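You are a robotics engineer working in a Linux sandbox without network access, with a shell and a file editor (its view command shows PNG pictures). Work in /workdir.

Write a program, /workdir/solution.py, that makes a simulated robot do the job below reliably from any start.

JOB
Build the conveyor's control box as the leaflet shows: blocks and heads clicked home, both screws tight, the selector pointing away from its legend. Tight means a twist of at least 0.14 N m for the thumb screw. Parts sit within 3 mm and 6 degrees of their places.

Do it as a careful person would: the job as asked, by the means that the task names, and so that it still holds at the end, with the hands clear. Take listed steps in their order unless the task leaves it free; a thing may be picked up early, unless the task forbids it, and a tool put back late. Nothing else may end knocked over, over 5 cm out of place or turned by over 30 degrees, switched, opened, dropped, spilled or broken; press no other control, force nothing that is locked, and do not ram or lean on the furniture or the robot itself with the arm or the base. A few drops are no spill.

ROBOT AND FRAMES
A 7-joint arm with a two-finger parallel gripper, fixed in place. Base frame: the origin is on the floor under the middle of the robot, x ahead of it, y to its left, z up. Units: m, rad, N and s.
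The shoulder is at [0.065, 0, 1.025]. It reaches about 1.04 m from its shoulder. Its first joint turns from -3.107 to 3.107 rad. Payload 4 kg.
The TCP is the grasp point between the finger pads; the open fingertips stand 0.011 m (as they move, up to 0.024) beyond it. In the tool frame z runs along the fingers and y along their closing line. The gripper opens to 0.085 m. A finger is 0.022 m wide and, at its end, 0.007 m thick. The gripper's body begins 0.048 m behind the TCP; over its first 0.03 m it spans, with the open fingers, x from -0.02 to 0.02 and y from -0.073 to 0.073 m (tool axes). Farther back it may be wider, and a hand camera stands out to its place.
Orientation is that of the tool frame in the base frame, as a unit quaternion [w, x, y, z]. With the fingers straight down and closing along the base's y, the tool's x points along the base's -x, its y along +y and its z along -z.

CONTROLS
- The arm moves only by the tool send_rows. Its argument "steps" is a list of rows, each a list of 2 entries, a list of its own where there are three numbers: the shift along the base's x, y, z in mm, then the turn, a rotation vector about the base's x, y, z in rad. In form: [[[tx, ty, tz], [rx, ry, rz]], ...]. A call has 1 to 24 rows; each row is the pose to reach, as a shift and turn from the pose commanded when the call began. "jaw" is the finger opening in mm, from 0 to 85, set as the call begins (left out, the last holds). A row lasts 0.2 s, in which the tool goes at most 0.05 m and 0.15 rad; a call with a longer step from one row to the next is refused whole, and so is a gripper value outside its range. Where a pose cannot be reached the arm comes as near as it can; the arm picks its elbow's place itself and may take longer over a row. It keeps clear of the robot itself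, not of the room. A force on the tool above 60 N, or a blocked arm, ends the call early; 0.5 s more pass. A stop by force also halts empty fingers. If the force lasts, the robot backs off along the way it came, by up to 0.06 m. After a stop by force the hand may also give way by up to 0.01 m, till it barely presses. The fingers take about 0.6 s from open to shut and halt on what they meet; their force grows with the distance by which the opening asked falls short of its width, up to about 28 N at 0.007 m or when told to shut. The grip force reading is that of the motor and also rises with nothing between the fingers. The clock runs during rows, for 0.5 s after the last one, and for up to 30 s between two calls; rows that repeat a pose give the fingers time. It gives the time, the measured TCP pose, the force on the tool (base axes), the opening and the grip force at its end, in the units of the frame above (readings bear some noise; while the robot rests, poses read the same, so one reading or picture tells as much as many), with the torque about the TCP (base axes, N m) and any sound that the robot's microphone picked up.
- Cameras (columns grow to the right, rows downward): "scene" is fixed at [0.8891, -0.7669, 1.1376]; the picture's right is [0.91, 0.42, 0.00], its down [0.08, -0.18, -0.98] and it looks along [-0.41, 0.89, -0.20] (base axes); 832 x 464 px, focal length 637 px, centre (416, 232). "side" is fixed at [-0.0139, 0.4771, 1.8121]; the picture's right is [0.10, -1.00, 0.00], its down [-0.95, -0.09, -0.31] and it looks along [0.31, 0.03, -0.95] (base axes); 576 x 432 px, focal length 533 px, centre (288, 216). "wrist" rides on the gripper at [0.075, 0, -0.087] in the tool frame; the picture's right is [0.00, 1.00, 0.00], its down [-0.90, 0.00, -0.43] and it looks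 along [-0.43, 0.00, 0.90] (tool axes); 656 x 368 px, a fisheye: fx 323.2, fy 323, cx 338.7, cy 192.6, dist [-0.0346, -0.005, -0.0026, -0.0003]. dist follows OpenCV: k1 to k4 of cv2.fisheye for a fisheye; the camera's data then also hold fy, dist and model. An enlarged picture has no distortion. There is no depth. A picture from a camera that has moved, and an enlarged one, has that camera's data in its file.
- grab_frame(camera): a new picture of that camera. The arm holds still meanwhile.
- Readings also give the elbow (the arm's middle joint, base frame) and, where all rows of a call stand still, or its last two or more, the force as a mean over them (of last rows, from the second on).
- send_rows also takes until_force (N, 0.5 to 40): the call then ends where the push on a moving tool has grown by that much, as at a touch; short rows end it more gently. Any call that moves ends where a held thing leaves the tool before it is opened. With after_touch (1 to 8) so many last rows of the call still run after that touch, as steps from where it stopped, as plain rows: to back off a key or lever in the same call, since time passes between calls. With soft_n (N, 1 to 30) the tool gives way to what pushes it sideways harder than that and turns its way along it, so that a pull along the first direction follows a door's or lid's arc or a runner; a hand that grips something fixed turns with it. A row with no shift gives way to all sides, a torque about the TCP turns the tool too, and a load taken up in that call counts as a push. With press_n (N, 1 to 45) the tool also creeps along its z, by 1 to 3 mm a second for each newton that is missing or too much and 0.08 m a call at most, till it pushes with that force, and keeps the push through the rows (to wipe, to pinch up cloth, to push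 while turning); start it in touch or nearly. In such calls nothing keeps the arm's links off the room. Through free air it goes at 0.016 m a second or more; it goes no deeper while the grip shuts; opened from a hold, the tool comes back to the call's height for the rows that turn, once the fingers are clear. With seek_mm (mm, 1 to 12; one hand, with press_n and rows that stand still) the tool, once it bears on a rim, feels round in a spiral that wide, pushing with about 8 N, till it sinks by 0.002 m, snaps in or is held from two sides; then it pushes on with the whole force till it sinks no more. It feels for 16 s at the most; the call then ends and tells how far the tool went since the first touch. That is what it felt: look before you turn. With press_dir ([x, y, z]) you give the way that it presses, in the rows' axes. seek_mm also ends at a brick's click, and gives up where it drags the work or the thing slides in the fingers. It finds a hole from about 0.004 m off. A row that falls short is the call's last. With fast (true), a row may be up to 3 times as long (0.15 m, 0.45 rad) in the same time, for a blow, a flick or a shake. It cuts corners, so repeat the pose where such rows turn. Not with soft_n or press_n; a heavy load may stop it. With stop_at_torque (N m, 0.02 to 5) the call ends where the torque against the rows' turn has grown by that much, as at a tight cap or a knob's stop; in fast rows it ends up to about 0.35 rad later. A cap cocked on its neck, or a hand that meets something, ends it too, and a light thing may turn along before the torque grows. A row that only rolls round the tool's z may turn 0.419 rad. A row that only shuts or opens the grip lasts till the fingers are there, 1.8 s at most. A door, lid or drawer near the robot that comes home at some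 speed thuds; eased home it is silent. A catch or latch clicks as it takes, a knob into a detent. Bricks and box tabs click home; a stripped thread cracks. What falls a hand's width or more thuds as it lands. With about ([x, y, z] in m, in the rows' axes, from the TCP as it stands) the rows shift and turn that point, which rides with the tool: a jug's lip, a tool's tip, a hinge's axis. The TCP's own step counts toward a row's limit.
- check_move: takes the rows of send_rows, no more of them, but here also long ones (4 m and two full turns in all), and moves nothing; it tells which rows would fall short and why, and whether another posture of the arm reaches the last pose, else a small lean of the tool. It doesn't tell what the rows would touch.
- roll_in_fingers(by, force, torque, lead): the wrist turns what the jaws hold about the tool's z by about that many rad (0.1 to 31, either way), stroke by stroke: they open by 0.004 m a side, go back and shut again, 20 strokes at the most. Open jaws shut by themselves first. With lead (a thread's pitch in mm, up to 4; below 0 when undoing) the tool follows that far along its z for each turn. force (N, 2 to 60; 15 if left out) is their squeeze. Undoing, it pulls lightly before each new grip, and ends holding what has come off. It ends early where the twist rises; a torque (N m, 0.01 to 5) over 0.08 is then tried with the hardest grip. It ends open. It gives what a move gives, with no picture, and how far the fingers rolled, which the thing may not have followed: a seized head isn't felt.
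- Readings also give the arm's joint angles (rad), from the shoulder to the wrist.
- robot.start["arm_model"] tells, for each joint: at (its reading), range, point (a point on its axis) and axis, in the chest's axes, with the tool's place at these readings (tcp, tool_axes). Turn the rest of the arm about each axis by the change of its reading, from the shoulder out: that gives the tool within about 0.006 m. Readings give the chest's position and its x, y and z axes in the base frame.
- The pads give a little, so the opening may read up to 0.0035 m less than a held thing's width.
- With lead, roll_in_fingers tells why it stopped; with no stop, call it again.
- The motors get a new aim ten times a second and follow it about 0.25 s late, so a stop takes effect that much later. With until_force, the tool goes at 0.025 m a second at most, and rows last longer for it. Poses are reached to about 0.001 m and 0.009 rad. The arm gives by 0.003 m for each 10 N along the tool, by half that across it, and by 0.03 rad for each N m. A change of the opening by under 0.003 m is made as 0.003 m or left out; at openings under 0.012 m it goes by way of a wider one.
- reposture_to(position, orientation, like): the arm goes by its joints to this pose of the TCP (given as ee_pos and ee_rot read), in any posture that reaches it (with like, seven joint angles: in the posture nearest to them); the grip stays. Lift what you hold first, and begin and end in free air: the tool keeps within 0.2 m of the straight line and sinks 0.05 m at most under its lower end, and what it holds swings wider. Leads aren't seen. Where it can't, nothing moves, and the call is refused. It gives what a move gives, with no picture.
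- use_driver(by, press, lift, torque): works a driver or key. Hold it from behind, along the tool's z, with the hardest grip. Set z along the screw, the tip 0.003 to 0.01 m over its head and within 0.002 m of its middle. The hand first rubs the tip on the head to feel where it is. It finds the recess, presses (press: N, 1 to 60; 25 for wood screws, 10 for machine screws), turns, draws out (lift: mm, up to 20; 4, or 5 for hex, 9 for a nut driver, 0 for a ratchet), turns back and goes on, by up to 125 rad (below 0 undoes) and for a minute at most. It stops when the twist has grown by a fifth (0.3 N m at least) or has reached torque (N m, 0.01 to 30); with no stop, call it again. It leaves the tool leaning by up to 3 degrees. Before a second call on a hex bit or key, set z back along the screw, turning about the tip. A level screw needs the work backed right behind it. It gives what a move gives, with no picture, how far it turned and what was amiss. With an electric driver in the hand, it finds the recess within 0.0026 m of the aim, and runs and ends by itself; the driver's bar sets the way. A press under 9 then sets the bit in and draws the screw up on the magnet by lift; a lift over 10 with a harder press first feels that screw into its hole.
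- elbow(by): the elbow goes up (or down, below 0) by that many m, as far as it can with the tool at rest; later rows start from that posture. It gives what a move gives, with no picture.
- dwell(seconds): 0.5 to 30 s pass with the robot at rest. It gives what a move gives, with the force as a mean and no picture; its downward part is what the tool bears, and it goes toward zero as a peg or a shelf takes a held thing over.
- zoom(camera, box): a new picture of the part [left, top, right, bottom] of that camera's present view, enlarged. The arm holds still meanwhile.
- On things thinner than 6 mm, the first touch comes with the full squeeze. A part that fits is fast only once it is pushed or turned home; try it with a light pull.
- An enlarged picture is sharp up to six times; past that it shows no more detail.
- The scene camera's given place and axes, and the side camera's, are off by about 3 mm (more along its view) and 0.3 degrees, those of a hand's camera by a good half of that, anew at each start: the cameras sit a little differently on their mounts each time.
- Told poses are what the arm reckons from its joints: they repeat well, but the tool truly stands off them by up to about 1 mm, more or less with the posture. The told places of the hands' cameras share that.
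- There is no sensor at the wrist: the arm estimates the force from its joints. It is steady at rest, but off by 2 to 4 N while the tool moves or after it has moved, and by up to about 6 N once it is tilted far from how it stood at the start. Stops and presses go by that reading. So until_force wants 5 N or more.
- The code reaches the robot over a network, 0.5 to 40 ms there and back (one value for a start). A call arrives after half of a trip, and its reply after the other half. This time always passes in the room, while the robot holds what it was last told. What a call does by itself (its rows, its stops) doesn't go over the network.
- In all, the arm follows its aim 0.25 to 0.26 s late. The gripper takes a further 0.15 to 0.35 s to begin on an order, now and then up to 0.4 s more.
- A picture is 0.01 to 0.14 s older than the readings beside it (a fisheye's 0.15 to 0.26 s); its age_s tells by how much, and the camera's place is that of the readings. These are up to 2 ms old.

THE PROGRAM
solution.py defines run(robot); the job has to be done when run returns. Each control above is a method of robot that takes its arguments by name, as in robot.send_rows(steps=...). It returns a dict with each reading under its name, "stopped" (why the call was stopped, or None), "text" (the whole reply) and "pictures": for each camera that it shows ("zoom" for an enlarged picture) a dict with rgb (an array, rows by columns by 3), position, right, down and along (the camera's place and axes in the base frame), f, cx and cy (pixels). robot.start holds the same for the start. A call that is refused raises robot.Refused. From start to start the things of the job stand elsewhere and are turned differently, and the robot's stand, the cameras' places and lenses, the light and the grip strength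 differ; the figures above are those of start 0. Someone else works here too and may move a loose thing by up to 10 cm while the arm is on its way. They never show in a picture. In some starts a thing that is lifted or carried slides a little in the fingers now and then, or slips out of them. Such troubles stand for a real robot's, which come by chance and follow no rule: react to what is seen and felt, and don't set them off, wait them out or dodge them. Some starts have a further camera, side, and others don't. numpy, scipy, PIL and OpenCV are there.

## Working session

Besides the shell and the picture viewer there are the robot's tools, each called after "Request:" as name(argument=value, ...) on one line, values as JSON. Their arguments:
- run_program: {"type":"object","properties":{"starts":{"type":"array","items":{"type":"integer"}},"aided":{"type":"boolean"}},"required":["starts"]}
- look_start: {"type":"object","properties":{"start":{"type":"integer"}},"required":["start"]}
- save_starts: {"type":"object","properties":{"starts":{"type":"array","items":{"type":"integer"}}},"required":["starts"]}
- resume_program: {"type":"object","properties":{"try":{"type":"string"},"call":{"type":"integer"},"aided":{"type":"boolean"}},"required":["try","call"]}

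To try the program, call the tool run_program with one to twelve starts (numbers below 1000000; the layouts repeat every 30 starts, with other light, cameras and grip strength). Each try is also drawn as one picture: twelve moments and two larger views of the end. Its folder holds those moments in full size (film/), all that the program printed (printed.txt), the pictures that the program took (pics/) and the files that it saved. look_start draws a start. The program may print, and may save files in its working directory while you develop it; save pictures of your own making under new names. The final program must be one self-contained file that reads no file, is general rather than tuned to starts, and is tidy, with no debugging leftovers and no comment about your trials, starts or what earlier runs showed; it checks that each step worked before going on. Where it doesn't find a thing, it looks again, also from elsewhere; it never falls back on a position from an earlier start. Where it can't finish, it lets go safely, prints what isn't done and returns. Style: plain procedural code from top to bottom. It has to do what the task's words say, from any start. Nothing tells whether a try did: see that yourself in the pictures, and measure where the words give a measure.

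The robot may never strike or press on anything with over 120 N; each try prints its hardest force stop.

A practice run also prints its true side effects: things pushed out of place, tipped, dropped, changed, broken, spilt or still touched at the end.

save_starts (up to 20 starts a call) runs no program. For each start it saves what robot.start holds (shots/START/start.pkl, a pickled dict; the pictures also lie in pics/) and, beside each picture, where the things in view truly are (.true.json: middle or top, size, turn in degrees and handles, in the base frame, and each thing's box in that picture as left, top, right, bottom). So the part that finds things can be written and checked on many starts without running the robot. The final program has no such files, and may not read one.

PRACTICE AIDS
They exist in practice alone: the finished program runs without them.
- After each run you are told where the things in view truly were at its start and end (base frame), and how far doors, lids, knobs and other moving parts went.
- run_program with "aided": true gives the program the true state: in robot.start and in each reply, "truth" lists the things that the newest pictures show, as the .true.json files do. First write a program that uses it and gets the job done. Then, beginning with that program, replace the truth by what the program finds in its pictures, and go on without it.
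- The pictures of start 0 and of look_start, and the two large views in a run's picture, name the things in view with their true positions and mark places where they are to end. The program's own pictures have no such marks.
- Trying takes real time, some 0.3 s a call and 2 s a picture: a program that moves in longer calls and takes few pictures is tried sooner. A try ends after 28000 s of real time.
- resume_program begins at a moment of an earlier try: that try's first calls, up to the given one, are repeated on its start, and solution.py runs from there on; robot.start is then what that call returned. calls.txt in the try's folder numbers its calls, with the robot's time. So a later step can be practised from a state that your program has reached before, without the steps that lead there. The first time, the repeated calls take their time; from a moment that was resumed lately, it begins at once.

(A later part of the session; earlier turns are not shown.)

Request:
run_program(starts=[133,134,138,140,141,142,143,144,147,148,149,150])

```text
start 133: the program ran to its end; ended at 1250 s after 586 calls; force stops 0; side effects: none; picture: runs/035_start133/film.png
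truly, at the start (base frame, m): control box base middle [0.505, -0.019, 0.771], turned -92.0 degrees; control box cover middle [0.581, -0.366, 0.769], turned -120.0 degrees; green legend plate middle [0.543, 0.256, 0.758], turned -123.0 degrees; white legend plate middle [0.391, -0.002, 0.742], turned -127.0 degrees; yellow legend plate middle [0.652, 0.308, 0.742], turned 141.0 degrees; green contact block middle [0.452, 0.266, 0.756], turned -62.0 degrees; lamp block middle [0.453, 0.334, 0.756], turned -53.0 degrees; green contact block middle [0.616, 0.087, 0.756], turned -127.0 degrees; green contact block middle [0.455, 0.213, 0.756], turned -157.0 degrees; red contact block middle [0.344, 0.328, 0.756], turned 28.0 degrees; red contact block middle [0.533, 0.492, 0.756], turned 29.0 degrees; terminal block middle [0.589, 0.416, 0.754], turned -102.0 degrees; thumb screw middle [0.622, -0.042, 0.754], turned -99.0 degrees; thumb screw middle [0.399, -0.114, 0.754], turned -66.0 degrees; green button head middle [0.371, -0.246, 0.754], turned -129.0 degrees; selector head middle [0.302, -0.165, 0.761], turned 12.0 degrees
truly, at the end (base frame, m): control box base middle [0.504, -0.019, 0.771], turned -91.0 degrees; control box cover middle [0.504, -0.031, 0.781], turned -91.0 degrees; green legend plate middle [0.5, 0.029, 0.808], turned -91.0 degrees; white legend plate middle [0.499, -0.019, 0.808], turned -92.0 degrees; yellow legend plate middle [0.498, -0.067, 0.808], turned -92.0 degrees; green contact block middle [0.504, -0.03, 0.769], turned 89.0 degrees; lamp block middle [0.505, 0.018, 0.769], turned -91.0 degrees; green contact block middle [0.505, 0.04, 0.769], turned -91.0 degrees; green contact block middle [0.504, -0.008, 0.769], turned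 -91.0 degrees; red contact block middle [0.502, -0.078, 0.769], turned -91.0 degrees; red contact block middle [0.503, -0.056, 0.769], turned -91.0 degrees; terminal block middle [0.502, -0.099, 0.766], turned 89.0 degrees; thumb screw middle [0.506, 0.078, 0.807], turned -112.0 degrees; thumb screw middle [0.501, -0.116, 0.807], turned -77.0 degrees; green button head middle [0.505, 0.028, 0.811], turned -88.0 degrees; selector head middle [0.504, -0.02, 0.818], turned -91.0 degrees
The box is built.

start 134: the program ran to its end; ended at 1269 s after 592 calls; force stops 0; side effects: none; picture: runs/035_start134/film.png
truly, at the start (base frame, m): control box base middle [0.595, 0.118, 0.771], turned -94.0 degrees; control box cover middle [0.784, -0.319, 0.769], turned -99.0 degrees; green legend plate middle [0.813, 0.443, 0.742], turned 3.0 degrees; white legend plate middle [0.764, 0.431, 0.745], turned 86.0 degrees; yellow legend plate middle [0.726, 0.149, 0.742], turned -19.0 degrees; green contact block middle [0.478, 0.325, 0.756], turned -157.0 degrees; lamp block middle [0.604, 0.401, 0.756], turned 77.0 degrees; green contact block middle [0.489, 0.159, 0.756], turned -29.0 degrees; green contact block middle [0.462, 0.393, 0.756], turned -172.0 degrees; red contact block middle [0.567, 0.478, 0.756], turned -7.0 degrees; red contact block middle [0.449, 0.262, 0.756], turned -164.0 degrees; terminal block middle [0.457, 0.098, 0.754], turned -69.0 degrees; thumb screw middle [0.742, -0.104, 0.754], turned -76.0 degrees; thumb screw middle [0.787, 0.01, 0.754], turned -141.0 degrees; green button head middle [0.432, -0.121, 0.754], turned 93.0 degrees; selector head middle [0.686, -0.089, 0.761], turned -162.0 degrees
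truly, at the end (base frame, m): control box base middle [0.595, 0.119, 0.771], turned -94.0 degrees; control box cover middle [0.594, 0.108, 0.781], turned -94.0 degrees; green legend plate middle [0.593, 0.167, 0.808], turned -94.0 degrees; white legend plate middle [0.59, 0.119, 0.808], turned -94.0 degrees; yellow legend plate middle [0.586, 0.071, 0.808], turned -94.0 degrees; green contact block middle [0.599, 0.177, 0.769], turned -94.0 degrees; lamp block middle [0.598, 0.156, 0.769], turned 85.0 degrees; green contact block middle [0.594, 0.108, 0.769], turned 86.0 degrees; green contact block middle [0.596, 0.13, 0.769], turned -94.0 degrees; red contact block middle [0.592, 0.082, 0.769], turned 86.0 degrees; red contact block middle [0.591, 0.06, 0.769], turned -95.0 degrees; terminal block middle [0.589, 0.039, 0.766], turned 86.0 degrees; thumb screw middle [0.588, 0.022, 0.807], turned -79.0 degrees; thumb screw middle [0.602, 0.215, 0.807], turned -149.0 degrees; green button head middle [0.599, 0.167, 0.811], turned 99.0 degrees; selector head middle [0.595, 0.119, 0.818], turned -92.0 degrees
The box is built.

start 138: the program ran to its end; ended at 1746 s after 787 calls; force stops 0; side effects: none; picture: runs/035_start138/film.png
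truly, at the start (base frame, m): control box base middle [0.329, 0.423, 0.771], turned -48.0 degrees; control box cover middle [0.679, 0.296, 0.769], turned 102.0 degrees; green legend plate middle [0.211, 0.601, 0.745], turned 33.0 degrees; white legend plate middle [0.076, 0.425, 0.742], turned -128.0 degrees; yellow legend plate middle [0.193, 0.662, 0.758], turned 1.0 degrees; green contact block middle [0.05, 0.612, 0.756], turned -48.0 degrees; lamp block middle [0.08, 0.504, 0.756], turned -75.0 degrees; green contact block middle [-0.053, 0.723, 0.756], turned -83.0 degrees; green contact block middle [0.173, 0.329, 0.756], turned 17.0 degrees; red contact block middle [0.017, 0.528, 0.756], turned -77.0 degrees; red contact block middle [0.272, 0.825, 0.756], turned 170.0 degrees; terminal block middle [0.234, 0.753, 0.754], turned -15.0 degrees; thumb screw middle [0.359, 0.221, 0.754], turned 160.0 degrees; thumb screw middle [0.336, 0.529, 0.754], turned -29.0 degrees; green button head middle [0.443, 0.1, 0.754], turned 114.0 degrees; selector head middle [0.502, 0.027, 0.761], turned 72.0 degrees
truly, at the end (base frame, m): control box base middle [0.329, 0.423, 0.771], turned -48.0 degrees; control box cover middle [0.336, 0.415, 0.781], turned -48.0 degrees; green legend plate middle [0.293, 0.455, 0.808], turned -48.0 degrees; white legend plate middle [0.325, 0.419, 0.808], turned -48.0 degrees; yellow legend plate middle [0.357, 0.384, 0.808], turned -48.0 degrees; green contact block middle [0.336, 0.415, 0.769], turned -48.0 degrees; lamp block middle [0.304, 0.451, 0.769], turned -48.0 degrees; green contact block middle [0.322, 0.431, 0.769], turned -48.0 degrees; red contact block middle [0.369, 0.379, 0.768], turned -48.0 degrees; red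 contact block middle [0.354, 0.396, 0.769], turned 132.0 degrees; terminal block middle [0.383, 0.364, 0.766], turned -48.0 degrees; thumb screw middle [0.394, 0.351, 0.807], turned 141.0 degrees; thumb screw middle [0.264, 0.495, 0.807], turned -62.0 degrees; green button head middle [0.297, 0.459, 0.811], turned 144.0 degrees; selector head middle [0.329, 0.423, 0.818], turned -50.0 degrees; red mushroom head middle [0.361, 0.387, 0.82], turned 143.0 degrees
Trying again: stopped in row 14: the held thing left the tool; the commanded pose is now the measured one
Trying again: stopped in row 14: the held thing left the tool; the commanded pose is now the measured one
Trying again: stopped in row 8: the held thing left the tool; the commanded pose is now the measured one
Trying again: the white plate has been moved
The box is built.

start 140: the program ran to its end; ended at 1163 s after 562 calls; force stops 0; side effects: none; picture: runs/035_start140/film.png
truly, at the start (base frame, m): control box base middle [0.309, 0.329, 0.771], turned 132.0 degrees; control box cover middle [0.737, 0.213, 0.769], turned 96.0 degrees; green legend plate middle [0.027, 0.597, 0.742], turned 146.0 degrees; white legend plate middle [0.249, 0.695, 0.742], turned -150.0 degrees; yellow legend plate middle [0.172, 0.724, 0.751], turned -50.0 degrees; green contact block middle [0.308, 0.643, 0.756], turned -176.0 degrees; lamp block middle [0.185, 0.471, 0.756], turned 64.0 degrees; green contact block middle [0.328, 0.439, 0.756], turned 38.0 degrees; green contact block middle [0.43, 0.403, 0.756], turned 88.0 degrees; red contact block middle [0.071, 0.421, 0.756], turned -155.0 degrees; red contact block middle [0.095, 0.465, 0.756], turned -122.0 degrees; terminal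 block middle [0.136, 0.582, 0.754], turned 163.0 degrees; thumb screw middle [0.404, 0.108, 0.754], turned -81.0 degrees; thumb screw middle [0.505, 0.296, 0.754], turned -71.0 degrees; green button head middle [0.541, 0.245, 0.754], turned -110.0 degrees; selector head middle [0.482, 0.058, 0.761], turned 76.0 degrees
truly, at the end (base frame, m): control box base middle [0.308, 0.327, 0.771], turned 132.0 degrees; control box cover middle [0.301, 0.335, 0.781], turned 132.0 degrees; green legend plate middle [0.345, 0.295, 0.808], turned 132.0 degrees; white legend plate middle [0.312, 0.331, 0.808], turned 133.0 degrees; yellow legend plate middle [0.28, 0.366, 0.808], turned 132.0 degrees; green contact block middle [0.348, 0.283, 0.769], turned -48.0 degrees; lamp block middle [0.333, 0.3, 0.769], turned 132.0 degrees; green contact block middle [0.316, 0.319, 0.769], turned 132.0 degrees; green contact block middle [0.301, 0.335, 0.769], turned 132.0 degrees; red contact block middle [0.283, 0.355, 0.769], turned -48.0 degrees; red contact block middle [0.269, 0.371, 0.769], turned -48.0 degrees; terminal block middle [0.255, 0.386, 0.766], turned 132.0 degrees; thumb screw middle [0.243, 0.399, 0.807], turned -55.0 degrees; thumb screw middle [0.373, 0.255, 0.807], turned -92.0 degrees; green button head middle [0.341, 0.291, 0.811], turned -81.0 degrees; selector head middle [0.308, 0.327, 0.818], turned 131.0 degrees
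The box is built.

start 141: the program ran to its end; ended at 1956 s after 797 calls; force stops 0; side effects: none; picture: runs/035_start141/film.png
truly, at the start (base frame, m): control box base middle [0.525, 0.104, 0.771], turned -88.0 degrees; control box cover middle [0.619, -0.273, 0.769], turned -76.0 degrees; green legend plate middle [0.494, 0.286, 0.742], turned -176.0 degrees; white legend plate middle [0.68, 0.364, 0.745], turned 141.0 degrees; yellow legend plate middle [0.28, 0.431, 0.742], turned -51.0 degrees; green contact block middle [0.319, 0.248, 0.756], turned -156.0 degrees; lamp block middle [0.389, 0.186, 0.756], turned 67.0 degrees; green contact block middle [0.308, 0.182, 0.756], turned 29.0 degrees; green contact block middle [0.355, 0.135, 0.756], turned -93.0 degrees; red contact block middle [0.488, 0.362, 0.756], turned -128.0 degrees; red contact block middle [0.537, 0.505, 0.756], turned -175.0 degrees; terminal block middle [0.359, 0.538, 0.754], turned 148.0 degrees; thumb screw middle [0.563, -0.118, 0.754], turned 28.0 degrees; thumb screw middle [0.446, 0.091, 0.754], turned -45.0 degrees; green button head middle [0.432, 0.028, 0.754], turned -99.0 degrees; selector head middle [0.288, -0.226, 0.761], turned -23.0 degrees
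truly, at the end (base frame, m): control box base middle [0.471, 0.308, 0.771], turned -103.0 degrees; control box cover middle [0.469, 0.297, 0.781], turned -103.0 degrees; green legend plate middle [0.477, 0.356, 0.808], turned -103.0 degrees; white legend plate middle [0.466, 0.309, 0.808], turned -103.0 degrees; yellow legend plate middle [0.456, 0.262, 0.808], turned -103.0 degrees; green contact block middle [0.485, 0.365, 0.769], turned -103.0 degrees; lamp block middle [0.48, 0.344, 0.769], turned 77.0 degrees; green contact block middle [0.469, 0.297, 0.769], turned 77.0 degrees; green contact block middle [0.474, 0.319, 0.769], turned -103.0 degrees; red contact block middle [0.463, 0.272, 0.769], turned -103.0 degrees; red contact block middle [0.458, 0.25, 0.769], turned -103.0 degrees; terminal block middle [0.453, 0.23, 0.766], turned 77.0 degrees; thumb screw middle [0.493, 0.402, 0.807], turned 68.0 degrees; thumb screw middle [0.449, 0.213, 0.807], turned -125.0 degrees; green button head middle [0.482, 0.354, 0.811], turned -62.0 degrees; selector head middle [0.472, 0.308, 0.818], turned -103.0 degrees
Trying again: stopped in row 12: the held thing left the tool; the commanded pose is now the measured one
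Trying again: the arm fell short of its goal
Trying again: stopped in row 5: the held thing left the tool; the commanded pose is now the measured one
The box is built.

start 142: the program ran to its end; ended at 1243 s after 548 calls; force stops 0; side effects: none; picture: runs/035_start142/film.png
truly, at the start (base frame, m): control box base middle [0.531, 0.057, 0.771], turned -90.0 degrees; control box cover middle [0.643, -0.124, 0.769], turned 80.0 degrees; green legend plate middle [0.419, 0.132, 0.742], turned 36.0 degrees; white legend plate middle [0.414, 0.448, 0.742], turned 91.0 degrees; yellow legend plate middle [0.618, 0.169, 0.742], turned -178.0 degrees; green contact block middle [0.513, 0.46, 0.756], turned -137.0 degrees; lamp block middle [0.41, 0.36, 0.756], turned -172.0 degrees; green contact block middle [0.347, 0.139, 0.756], turned 141.0 degrees; green contact block middle [0.357, -0.028, 0.756], turned 143.0 degrees; red contact block middle [0.484, -0.116, 0.756], turned 48.0 degrees; red contact block middle [0.53, 0.327, 0.756], turned -126.0 degrees; terminal block middle [0.372, 0.284, 0.754], turned 151.0 degrees; thumb screw middle [0.407, -0.082, 0.754], turned 59.0 degrees; thumb screw middle [0.558, -0.158, 0.754], turned 121.0 degrees; green button head middle [0.416, -0.314, 0.754], turned 30.0 degrees; selector head middle [0.501, -0.485, 0.761], turned -55.0 degrees
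truly, at the end (base frame, m): control box base middle [0.531, 0.056, 0.771], turned -90.0 degrees; control box cover middle [0.531, 0.045, 0.781], turned -90.0 degrees; green legend plate middle [0.525, 0.104, 0.808], turned -90.0 degrees; white legend plate middle [0.525, 0.056, 0.808], turned -90.0 degrees; yellow legend plate middle [0.525, 0.008, 0.808], turned -90.0 degrees; green contact block middle [0.531, 0.115, 0.769], turned -89.0 degrees; lamp block middle [0.531, 0.093, 0.769], turned -90.0 degrees; green contact block middle [0.531, 0.045, 0.769], turned -90.0 degrees; green contact block middle [0.531, 0.067, 0.769], turned -90.0 degrees; red contact block middle [0.531, 0.019, 0.769], turned 91.0 degrees; red contact block middle [0.531, -0.003, 0.769], turned 90.0 degrees; terminal block middle [0.531, -0.024, 0.766], turned 90.0 degrees; thumb screw middle [0.53, 0.153, 0.807], turned 79.0 degrees; thumb screw middle [0.531, -0.041, 0.807], turned 95.0 degrees; green button head middle [0.531, 0.104, 0.811], turned 83.0 degrees; selector head middle [0.531, 0.056, 0.818], turned -91.0 degrees
The box is built.

start 143: the program ran to its end; ended at 1131 s after 532 calls; force stops 0; side effects: none; picture: runs/035_start143/film.png
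truly, at the start (base frame, m): control box base middle [0.53, 0.045, 0.771], turned -83.0 degrees; control box cover middle [0.664, -0.281, 0.769], turned -86.0 degrees; green legend plate middle [0.464, 0.289, 0.742], turned -172.0 degrees; white legend plate middle [0.434, 0.491, 0.742], turned -45.0 degrees; yellow legend plate middle [0.667, 0.273, 0.755], turned -50.0 degrees; green contact block middle [0.414, 0.149, 0.756], turned -33.0 degrees; lamp block middle [0.373, 0.016, 0.756], turned 151.0 degrees; green contact block middle [0.635, 0.091, 0.756], turned -8.0 degrees; green contact block middle [0.523, 0.247, 0.756], turned 111.0 degrees; red contact block middle [0.728, 0.35, 0.756], turned -15.0 degrees; red contact block middle [0.533, 0.302, 0.756], turned -128.0 degrees; terminal block middle [0.356, 0.174, 0.754], turned 161.0 degrees; thumb screw middle [0.341, -0.318, 0.754], turned -28.0 degrees; thumb screw middle [0.438, -0.052, 0.754], turned 89.0 degrees; green button head middle [0.396, -0.259, 0.754], turned 42.0 degrees; selector head middle [0.36, -0.369, 0.761], turned 174.0 degrees
truly, at the end (base frame, m): control box base middle [0.528, 0.045, 0.771], turned -83.0 degrees; control box cover middle [0.53, 0.034, 0.781], turned -83.0 degrees; green legend plate middle [0.517, 0.092, 0.808], turned -83.0 degrees; white legend plate middle [0.523, 0.045, 0.808], turned -83.0 degrees; yellow legend plate middle [0.529, -0.004, 0.808], turned -83.0 degrees; green contact block middle [0.521, 0.103, 0.769], turned 97.0 degrees; lamp block middle [0.524, 0.081, 0.769], turned -83.0 degrees; green contact block middle [0.53, 0.034, 0.769], turned -83.0 degrees; green contact block middle [0.527, 0.056, 0.769], turned -83.0 degrees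; red contact block middle [0.533, 0.008, 0.769], turned -83.0 degrees; red contact block middle [0.536, -0.014, 0.769], turned 98.0 degrees; terminal block middle [0.538, -0.035, 0.766], turned 97.0 degrees; thumb screw middle [0.517, 0.141, 0.807], turned 19.0 degrees; thumb screw middle [0.54, -0.052, 0.807], turned 78.0 degrees; green button head middle [0.522, 0.093, 0.811], turned 79.0 degrees; selector head middle [0.528, 0.045, 0.818], turned -81.0 degrees
The box is built.

start 144: the program ran to its end; ended at 1380 s after 655 calls; force stops 0; side effects: none; picture: runs/035_start144/film.png
truly, at the start (base frame, m): control box base middle [0.502, 0.11, 0.771], turned -89.0 degrees; control box cover middle [0.639, -0.187, 0.769], turned 71.0 degrees; green legend plate middle [0.605, 0.178, 0.742], turned 179.0 degrees; white legend plate middle [0.37, 0.404, 0.742], turned 15.0 degrees; yellow legend plate middle [0.619, 0.258, 0.742], turned -110.0 degrees; green contact block middle [0.763, 0.386, 0.756], turned 73.0 degrees; lamp block middle [0.465, 0.51, 0.756], turned 31.0 degrees; green contact block middle [0.522, 0.496, 0.756], turned 74.0 degrees; green contact block middle [0.41, 0.223, 0.756], turned 13.0 degrees; red contact block middle [0.365, 0.271, 0.756], turned -143.0 degrees; red contact block middle [0.693, 0.321, 0.756], turned 85.0 degrees; terminal block middle [0.506, 0.377, 0.754], turned -118.0 degrees; thumb screw middle [0.393, 0.061, 0.754], turned 87.0 degrees; thumb screw middle [0.378, 0.102, 0.754], turned -4.0 degrees; green button head middle [0.638, 0.04, 0.754], turned 65.0 degrees; selector head middle [0.417, -0.084, 0.761], turned -172.0 degrees
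truly, at the end (base frame, m): control box base middle [0.501, 0.109, 0.771], turned -89.0 degrees; control box cover middle [0.502, 0.098, 0.781], turned -89.0 degrees; green legend plate middle [0.496, 0.157, 0.808], turned -89.0 degrees; white legend plate middle [0.496, 0.109, 0.808], turned -89.0 degrees; yellow legend plate middle [0.497, 0.061, 0.808], turned -89.0 degrees; green contact block middle [0.501, 0.12, 0.769], turned 91.0 degrees; lamp block middle [0.501, 0.146, 0.769], turned 91.0 degrees; green contact block middle [0.502, 0.098, 0.769], turned 91.0 degrees; green contact block middle [0.5, 0.168, 0.769], turned 91.0 degrees; red contact block middle [0.502, 0.072, 0.769], turned -89.0 degrees; red contact block middle [0.502, 0.05, 0.769], turned 91.0 degrees; terminal block middle [0.503, 0.029, 0.766], turned -89.0 degrees; thumb screw middle [0.5, 0.206, 0.807], turned 76.0 degrees; thumb screw middle [0.503, 0.012, 0.807], turned -32.0 degrees; green button head middle [0.501, 0.157, 0.811], turned 76.0 degrees; selector head middle [0.502, 0.109, 0.818], turned -88.0 degrees
Trying again: the mushroom head is not in the fingers
The box is built.

start 147: the program ran to its end; ended at 1118 s after 530 calls; force stops 0; side effects: none; picture: runs/035_start147/film.png
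truly, at the start (base frame, m): control box base middle [0.537, 0.088, 0.771], turned -92.0 degrees; control box cover middle [0.653, -0.254, 0.769], turned -109.0 degrees; green legend plate middle [0.542, 0.288, 0.742], turned 22.0 degrees; white legend plate middle [0.517, 0.457, 0.742], turned -13.0 degrees; yellow legend plate middle [0.691, 0.334, 0.742], turned 133.0 degrees; green contact block middle [0.592, 0.561, 0.756], turned -18.0 degrees; lamp block middle [0.655, 0.121, 0.756], turned -149.0 degrees; green contact block middle [0.45, 0.211, 0.756], turned -59.0 degrees; green contact block middle [0.381, 0.236, 0.756], turned -68.0 degrees; red contact block middle [0.374, 0.517, 0.756], turned 17.0 degrees; red contact block middle [0.356, 0.418, 0.756], turned 61.0 degrees; terminal block middle [0.704, 0.155, 0.754], turned 128.0 degrees; thumb screw middle [0.441, 0.031, 0.754], turned -133.0 degrees; thumb screw middle [0.445, 0.078, 0.754], turned 65.0 degrees; green button head middle [0.551, -0.201, 0.754], turned 176.0 degrees; selector head middle [0.352, -0.309, 0.761], turned 160.0 degrees
truly, at the end (base frame, m): control box base middle [0.538, 0.088, 0.771], turned -93.0 degrees; control box cover middle [0.538, 0.077, 0.781], turned -92.0 degrees; green legend plate middle [0.535, 0.136, 0.808], turned -92.0 degrees; white legend plate middle [0.533, 0.088, 0.808], turned -92.0 degrees; yellow legend plate middle [0.53, 0.04, 0.808], turned -92.0 degrees; green contact block middle [0.541, 0.147, 0.769], turned -92.0 degrees; lamp block middle [0.54, 0.125, 0.769], turned -93.0 degrees; green contact block middle [0.537, 0.077, 0.769], turned 87.0 degrees; green contact block middle [0.538, 0.099, 0.769], turned -93.0 degrees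; red contact block middle [0.536, 0.051, 0.769], turned 88.0 degrees; red contact block middle [0.535, 0.029, 0.769], turned 88.0 degrees; terminal block middle [0.534, 0.008, 0.766], turned -93.0 degrees; thumb screw middle [0.542, 0.185, 0.807], turned -129.0 degrees; thumb screw middle [0.534, -0.009, 0.807], turned 23.0 degrees; green button head middle [0.54, 0.136, 0.811], turned -167.0 degrees; selector head middle [0.538, 0.088, 0.818], turned -91.0 degrees
The box is built.

start 148: the program ran to its end; ended at 1207 s after 552 calls; force stops 0; side effects: none; picture: runs/035_start148/film.png
truly, at the start (base frame, m): control box base middle [0.398, 0.414, 0.771], turned -134.0 degrees; control box cover middle [0.735, 0.201, 0.769], turned -11.0 degrees; green legend plate middle [0.402, 0.552, 0.742], turned -52.0 degrees; white legend plate middle [0.284, 0.465, 0.742], turned -127.0 degrees; yellow legend plate middle [0.027, 0.619, 0.751], turned 43.0 degrees; green contact block middle [0.216, 0.328, 0.756], turned -81.0 degrees; lamp block middle [0.008, 0.505, 0.756], turned -80.0 degrees; green contact block middle [0.174, 0.357, 0.756], turned 131.0 degrees; green contact block middle [0.129, 0.42, 0.756], turned -109.0 degrees; red contact block middle [0.084, 0.388, 0.756], turned 177.0 degrees; red contact block middle [0.045, 0.454, 0.756], turned 108.0 degrees; terminal block middle [0.231, 0.422, 0.754], turned -116.0 degrees; thumb screw middle [0.548, 0.242, 0.754], turned 7.0 degrees; thumb screw middle [0.452, 0.335, 0.754], turned -167.0 degrees; green button head middle [0.543, -0.018, 0.754], turned -157.0 degrees; selector head middle [0.552, 0.399, 0.761], turned 49.0 degrees
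truly, at the end (base frame, m): control box base middle [0.398, 0.413, 0.771], turned -134.0 degrees; control box cover middle [0.391, 0.406, 0.781], turned -134.0 degrees; green legend plate middle [0.428, 0.452, 0.808], turned -134.0 degrees; white legend plate middle [0.395, 0.418, 0.808], turned -134.0 degrees; yellow legend plate middle [0.362, 0.383, 0.808], turned -134.0 degrees; green contact block middle [0.391, 0.405, 0.769], turned -134.0 degrees; lamp block middle [0.424, 0.44, 0.769], turned -134.0 degrees; green contact block middle [0.406, 0.421, 0.769], turned 46.0 degrees; green contact block middle [0.439, 0.456, 0.769], turned -134.0 degrees; red contact block middle [0.373, 0.387, 0.769], turned 46.0 degrees; red contact block middle [0.357, 0.371, 0.769], turned 46.0 degrees; terminal block middle [0.343, 0.356, 0.766], turned -134.0 degrees; thumb screw middle [0.466, 0.483, 0.807], turned 15.0 degrees; thumb screw middle [0.331, 0.344, 0.807], turned 173.0 degrees; green button head middle [0.432, 0.448, 0.811], turned -23.0 degrees; selector head middle [0.399, 0.414, 0.818], turned -135.0 degrees
Trying again: the yellow plate has been moved
The box is built.

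start 149: the program ran to its end; ended at 1269 s after 602 calls; force stops 0; side effects: none; picture: runs/035_start149/film.png
truly, at the start (base frame, m): control box base middle [0.386, 0.361, 0.771], turned -49.0 degrees; control box cover middle [0.687, 0.193, 0.769], turned -40.0 degrees; green legend plate middle [0.02, 0.687, 0.742], turned 35.0 degrees; white legend plate middle [0.219, 0.634, 0.758], turned 69.0 degrees; yellow legend plate middle [0.169, 0.567, 0.742], turned 3.0 degrees; green contact block middle [0.331, 0.544, 0.756], turned 48.0 degrees; lamp block middle [0.425, 0.484, 0.756], turned -44.0 degrees; green contact block middle [0.336, 0.248, 0.756], turned 17.0 degrees; green contact block middle [0.177, 0.305, 0.756], turned -21.0 degrees; red contact block middle [0.048, 0.601, 0.756], turned 43.0 degrees; red contact block middle [0.231, 0.289, 0.756], turned -158.0 degrees; terminal block middle [0.101, 0.384, 0.754], turned 121.0 degrees; thumb screw middle [0.551, 0.047, 0.754], turned -107.0 degrees; thumb screw middle [0.531, 0.383, 0.754], turned -152.0 degrees; green button head middle [0.581, -0.008, 0.754], turned -48.0 degrees; selector head middle [0.641, 0.13, 0.761], turned 157.0 degrees
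truly, at the end (base frame, m): control box base middle [0.386, 0.36, 0.771], turned -49.0 degrees; control box cover middle [0.393, 0.352, 0.781], turned -49.0 degrees; green legend plate middle [0.35, 0.393, 0.808], turned -49.0 degrees; white legend plate middle [0.382, 0.357, 0.808], turned -49.0 degrees; yellow legend plate middle [0.413, 0.321, 0.808], turned -49.0 degrees; green contact block middle [0.347, 0.405, 0.769], turned 131.0 degrees; lamp block middle [0.361, 0.388, 0.769], turned -49.0 degrees; green contact block middle [0.378, 0.369, 0.769], turned 131.0 degrees; green contact block middle [0.393, 0.352, 0.769], turned -49.0 degrees; red contact block middle [0.424, 0.316, 0.769], turned 131.0 degrees; red contact block middle [0.41, 0.333, 0.769], turned -49.0 degrees; terminal block middle [0.438, 0.3, 0.766], turned -49.0 degrees; thumb screw middle [0.322, 0.434, 0.807], turned -108.0 degrees; thumb screw middle [0.449, 0.287, 0.807], turned 176.0 degrees; green button head middle [0.354, 0.397, 0.811], turned -36.0 degrees; selector head middle [0.386, 0.361, 0.818], turned -48.0 degrees
Trying again: the button head is not in the fingers
The box is built.

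start 150: the program ran to its end; ended at 1174 s after 564 calls; force stops 0; side effects: none; picture: runs/035_start150/film.png
truly, at the start (base frame, m): control box base middle [0.239, 0.456, 0.771], turned 41.0 degrees; control box cover middle [0.657, 0.274, 0.769], turned -45.0 degrees; green legend plate middle [0.244, 0.599, 0.745], turned 100.0 degrees; white legend plate middle [0.193, 0.83, 0.742], turned 47.0 degrees; yellow legend plate middle [0.088, 0.726, 0.742], turned 143.0 degrees; green contact block middle [0.171, 0.615, 0.756], turned -136.0 degrees; lamp block middle [0.405, 0.385, 0.756], turned -6.0 degrees; green contact block middle [0.42, 0.548, 0.756], turned -117.0 degrees; green contact block middle [0.417, 0.289, 0.756], turned 173.0 degrees; red contact block middle [0.424, 0.614, 0.756], turned 107.0 degrees; red contact block middle [0.091, 0.523, 0.756], turned -76.0 degrees; terminal block middle [-0.005, 0.659, 0.754], turned 165.0 degrees; thumb screw middle [0.507, 0.405, 0.754], turned -68.0 degrees; thumb screw middle [0.443, 0.456, 0.754], turned 73.0 degrees; green button head middle [0.618, 0.43, 0.754], turned 82.0 degrees; selector head middle [0.481, 0.095, 0.761], turned -77.0 degrees
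truly, at the end (base frame, m): control box base middle [0.239, 0.456, 0.771], turned 41.0 degrees; control box cover middle [0.248, 0.463, 0.781], turned 41.0 degrees; green legend plate middle [0.208, 0.42, 0.808], turned 42.0 degrees; white legend plate middle [0.243, 0.452, 0.808], turned 42.0 degrees; yellow legend plate middle [0.279, 0.484, 0.808], turned 41.0 degrees; green contact block middle [0.248, 0.463, 0.769], turned -139.0 degrees; lamp block middle [0.211, 0.431, 0.769], turned 41.0 degrees; green contact block middle [0.195, 0.417, 0.769], turned -138.0 degrees; green contact block middle [0.231, 0.449, 0.769], turned -139.0 degrees; red contact block middle [0.267, 0.48, 0.769], turned 42.0 degrees; red contact block middle [0.284, 0.495, 0.769], turned -138.0 degrees; terminal block middle [0.299, 0.509, 0.766], turned 41.0 degrees; thumb screw middle [0.166, 0.392, 0.807], turned -67.0 degrees; thumb screw middle [0.312, 0.52, 0.807], turned 71.0 degrees; green button head middle [0.203, 0.424, 0.811], turned -173.0 degrees; selector head middle [0.239, 0.456, 0.818], turned 40.0 degrees
The box is built.
```

```bash
cd /workdir; for d in runs/035_*; do echo $d $(grep -c snap $d/trace.txt) $(grep -c "pop" $d/trace.txt); done; grep -n -E "MISHAP|identify base|====|   >" runs/035_start141/log.txt | cut -c1-170
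```

```text
runs/035_start133 10 0
runs/035_start134 10 0
runs/035_start138 10 0
runs/035_start140 10 0
runs/035_start141 10 0
runs/035_start142 10 0
runs/035_start143 10 0
runs/035_start144 10 0
runs/035_start147 10 0
runs/035_start148 10 0
runs/035_start149 10 0
runs/035_start150 10 0
9:48 ==== step 0 green block real 508 s cpu 81 s clock 122.9
19:71 ==== step 1 lamp block real 570 s cpu 85 s clock 184.9
29:94 ==== step 2 green block real 622 s cpu 90 s clock 223.6
39:115 ==== step 3 green block real 661 s cpu 93 s clock 257.3
49:139 ==== step 4 red block real 710 s cpu 97 s clock 297.3
59:162 ==== step 5 red block real 763 s cpu 102 s clock 337.1
69:181 ==== step 6 terminal block real 803 s cpu 105 s clock 373.4
77:193    > [] stopped in row 12: the held thing left the tool; the commanded pose is now the measured on
78:193 MISHAP stopped in row 12: the held thing left the tool; the commanded pose is now the measured one
79:202 identify base [525.1 104.2 740.5] yaw -88.1 tilt 0.0 0.79
92:210 identify base [525.  104.2 740.3] yaw -88.1 tilt 0.0 0.79
118:284 ==== step 7 cover real 1131 s cpu 181 s clock 614.3
126:305 MISHAP the arm fell short of its goal
127:306    > [] stopped in row 6: the held thing left the tool; the commanded pose is now the measured one
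128:315 identify base [524.2 115.2 740.7] yaw -88.6 tilt 0.0 0.05
131:344 identify base [470.8 309.  740.3] yaw -102.7 tilt 0.0 0.77
158:415 identify base [471.3 308.6 740.2] yaw -102.5 tilt 0.0 0.7
159:415 ==== step 8 screw real 1743 s cpu 396 s clock 980.7
160:419 identify base [471.3 308.5 740.1] yaw -102.5 tilt 0.0 0.74
187:509    > [] the twist at the wrist rose to the torque asked for
191:512 ==== step 9 screw real 2041 s cpu 427 s clock 1230.8
224:598    > [] the twist at the wrist rose to the torque asked for
228:601 ==== step 10 green plate real 2379 s cpu 512 s clock 1475.0
242:627 ==== step 11 white plate real 2438 s cpu 525 s clock 1524.9
258:663    > [] stopped in row 5: the held thing left the tool; the commanded pose is now the measured one
259:663 MISHAP stopped in row 5: the held thing left the tool; the commanded pose is now the measured one
261:673 identify base [471.6 307.7 740.3] yaw -102.8 tilt 0.6 0.75
277:705 ==== step 12 yellow plate real 2687 s cpu 633 s clock 1722.6
291:727 ==== step 13 button head real 2737 s cpu 647 s clock 1769.8
305:755 ==== step 14 selector head real 2837 s cpu 672 s clock 1843.2
316:775 ==== step 15 mushroom head real 2929 s cpu 703 s clock 1911.1
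327:796 ==== step 16 end real 2979 s cpu 710 s clock 1954.1
```

View /workdir/runs/035_start141/film.png

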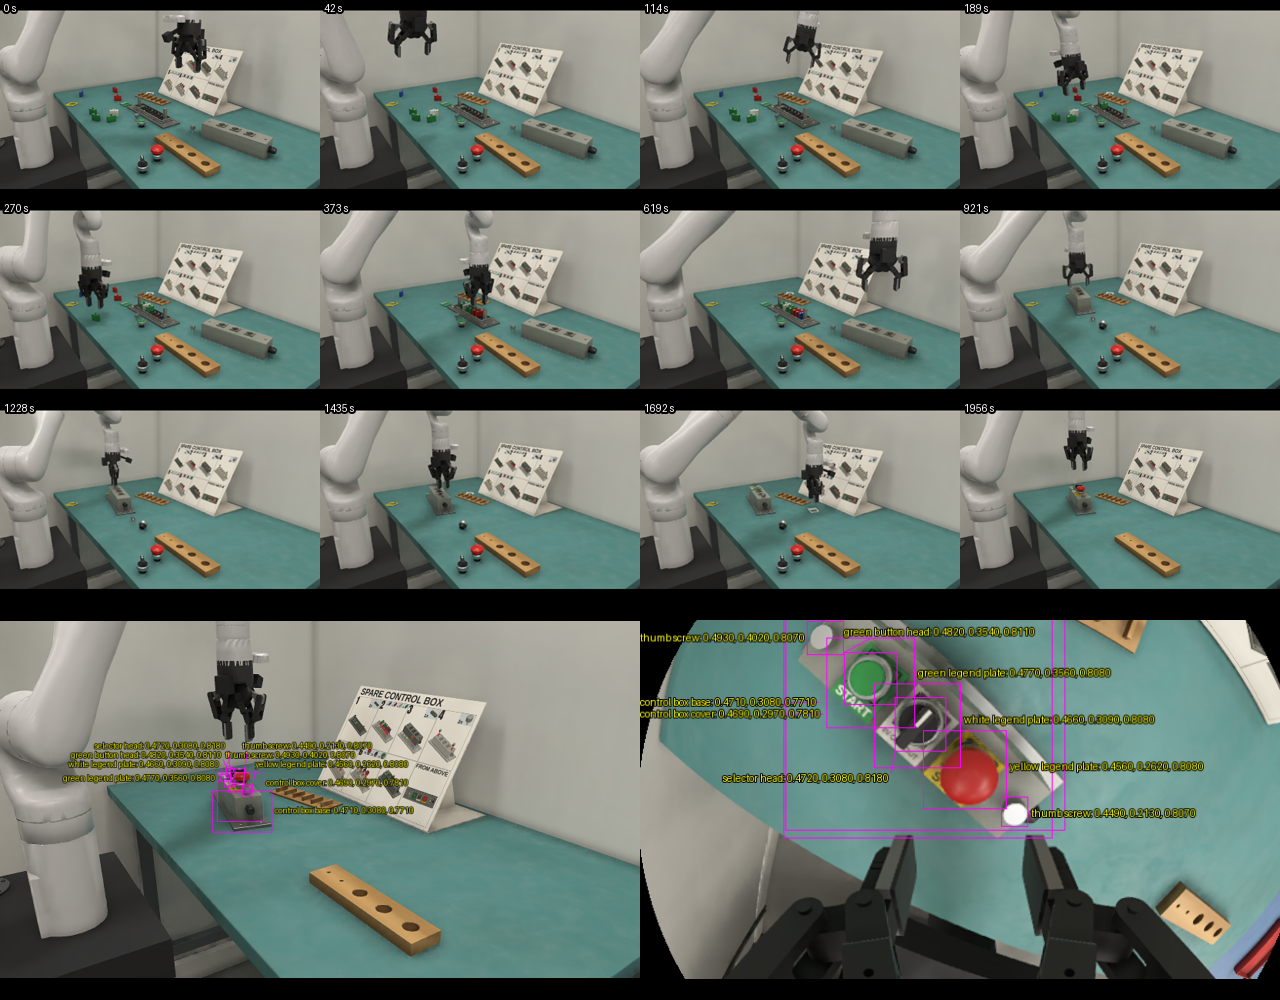

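```bash
cd /workdir; sed -n 110,165p runs/035_start141/log.txt | cut -c1-220
```

```text
265 seated? [-353.5 -115.4  -12.4] yaw -138.4 tilt 0.0 rise -12.4 -12.4
265 plan 0.44 width 36/50 lean 0.0 roll 1.5 False
267 before grip [-0.14  0.05  0.  ] 0.89
274 gripped 36.0 34.9 [0.2, -0.6, 3.5] [-0.04 -0.46  0.36]
277 in hand [-0.7 -0.5  2.6] [ 0.1 -0.3 -0.1] 0.84 0.65
277 base [-0.03 -0.2 ] -0.03 0.85 2
279 touch [ 0.   -0.14  0.87] [-0.8, -0.8, 2.3]
280 pressed {} [ 0.1  -0.24 -0.33] [-3.0, -1.4, 24.0] 1
284 ==== step 7 cover real 1131 s cpu 181 s clock 614.3
288 identify cover [ 617.  -262.8  740.3] yaw -76.3 tilt 0.0 0.75
288 seated? [369.9  79.9 -12. ] yaw 11.8 tilt 0.0 rise -12.0 -11.9
288 plan 0.16 width 60/74 lean 0.0 roll -0.89 False
290 elbow [-0.1   1.01  0.81  1.14 -0.7   1.25 -0.48] [0.4169, -0.0419, 1.2441]
292 before grip [-0.3  -0.11  0.  ] 0.78
300 gripped 60.0 34.9 [-0.7, -1.1, 1.9] [-0.29  0.64  0.15]
302 travel fell short [0.   0.02] [0.508, 0.459, 0.356, 1.955, -0.225, 0.761, -1.58]
305 MISHAP the arm fell short of its goal
306    > [] stopped in row 6: the held thing left the tool; the commanded pose is now the measured one
315 identify base [524.2 115.2 740.7] yaw -88.6 tilt 0.0 0.05
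317 elbow [-0.89  1.05 -0.68  0.45  0.35  1.87  2.13] [0.283, -0.287, 1.2368]
339 survey [('leaflet', '[731.8 153.6 746.2] yaw -89.8 tilt 60.0', 77342), ('cover', '[441.2 108.7 742.7] yaw 77.6 tilt 0.0', 10450), ('drilled rack', '[ 437.5 -219.9  740. ] yaw 90.0 tilt 0.0', 9640), ('slotted rack', '
344 identify base [470.8 309.  740.3] yaw -102.7 tilt 0.0 0.77
348 identify cover [439.3  98.6 744.8] yaw 77.0 tilt 2.4 0.46
348    rolls [0.46, 0.2, 0.62, 0.21]
348    searched 3 cover [440.   97.4 798.6] yaw 77.0 tilt 177.7 0.62 16314
352 identify cover [437.6  88.5 798.6] yaw -103.0 tilt 177.5 0.78
352    rolls [0.74, 0.31, 0.78, 0.27]
352 seated? [220.2  15.   -7.6] yaw 179.6 tilt 2.4 rise -12.4 -2.4
352 plan 1.22 width 60/74 lean 0.04 roll 1.15 False
354 before grip [ 0.38 -0.42 -0.  ] 0.71
357 gripped 60.0 34.6 [1.8, -0.9, -0.1] [ 0.32 -0.35 -0.01]
360 elbow [ 1.36  0.73  0.95  1.73 -0.68  1.04 -1.96] [0.128, 0.2779, 1.3331]
362 base [0.1 0.2] -0.07 0.74 2
364 in hand [ 1.4  0.5 -0. ] [-0.1 -0.1 -0. ] 0.72 0.72
370 touch [ 0.35  0.1  -0.  ] [0.5, -1.4, -1.1]
377 identify cover [471.7 309.2 752.7] yaw -102.6 tilt 0.0 0.74
381 identify cover [471.6 309.1 752.1] yaw 77.3 tilt 0.0 0.73
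381 seated? [-0.3  0.6 -0.3] yaw -179.9 tilt 0.0 rise -0.4 -0.3
381 plan 0.71 width 60/74 lean 0.0 roll 0.71 False
382 elbow [ 0.26  0.79 -0.65  1.53  0.54  1.    0.28] [0.349, 0.071, 1.322]
384 before grip [0.12 0.01 0.  ] 0.72
391 gripped 60.0 35.1 [0.1, -1.0, 1.3] [ 0.27 -0.29  0.04]
394 elbow [ 1.22  0.65  0.68  1.73 -0.49  0.95 -2.13] [0.1562, 0.2381, 1.3582]
396 base [0.01 0.35] 0.03 0.71 2
398 in hand [ 1.   0.6 -0. ] [ 0.   0.  -0.2] 0.71 0.71
404 touch [-0.49 -0.28  0.12] [1.7, -2.2, -2.2]
411 identify cover [471.7 308.7 752.4] yaw -102.6 tilt 0.5 0.76
411 seated? [ 0.   0.4 -0. ] yaw 0.1 tilt 0.5 rise -0.5 0.4
415 identify base [471.3 308.6 740.2] yaw -102.5 tilt 0.0 0.7
415 ==== step 8 screw real 1743 s cpu 396 s clock 980.7
419 identify base [471.3 308.5 740.1] yaw -102.5 tilt 0.0 0.74
442 survey [('leaflet', '[731.8 153.6 746.1] yaw -89.8 tilt 60.0', 46058), ('slotted rack', '[644.2 284.1 740.3] yaw -78.9 tilt 0.0', 11456), ('drilled rack', '[ 437.5 -219.9  740.2] yaw -90.0 tilt 0.0', 9384), ('mushroo
446 identify screw [ 563.8 -117.8  740.8] yaw 167.1 tilt 0.0 0.82
446 seated? [493.1 182.8 -57.3] yaw -90.3 tilt 0.0 rise -57.3 -57.3
446 plan 0.18 width 18/32 lean 0.0 roll 0.01 False
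447 elbow [ 0.23  0.84  0.8   1.57 -0.67  1.03  0.55] [0.3689, 0.0649, 1.3029]
```

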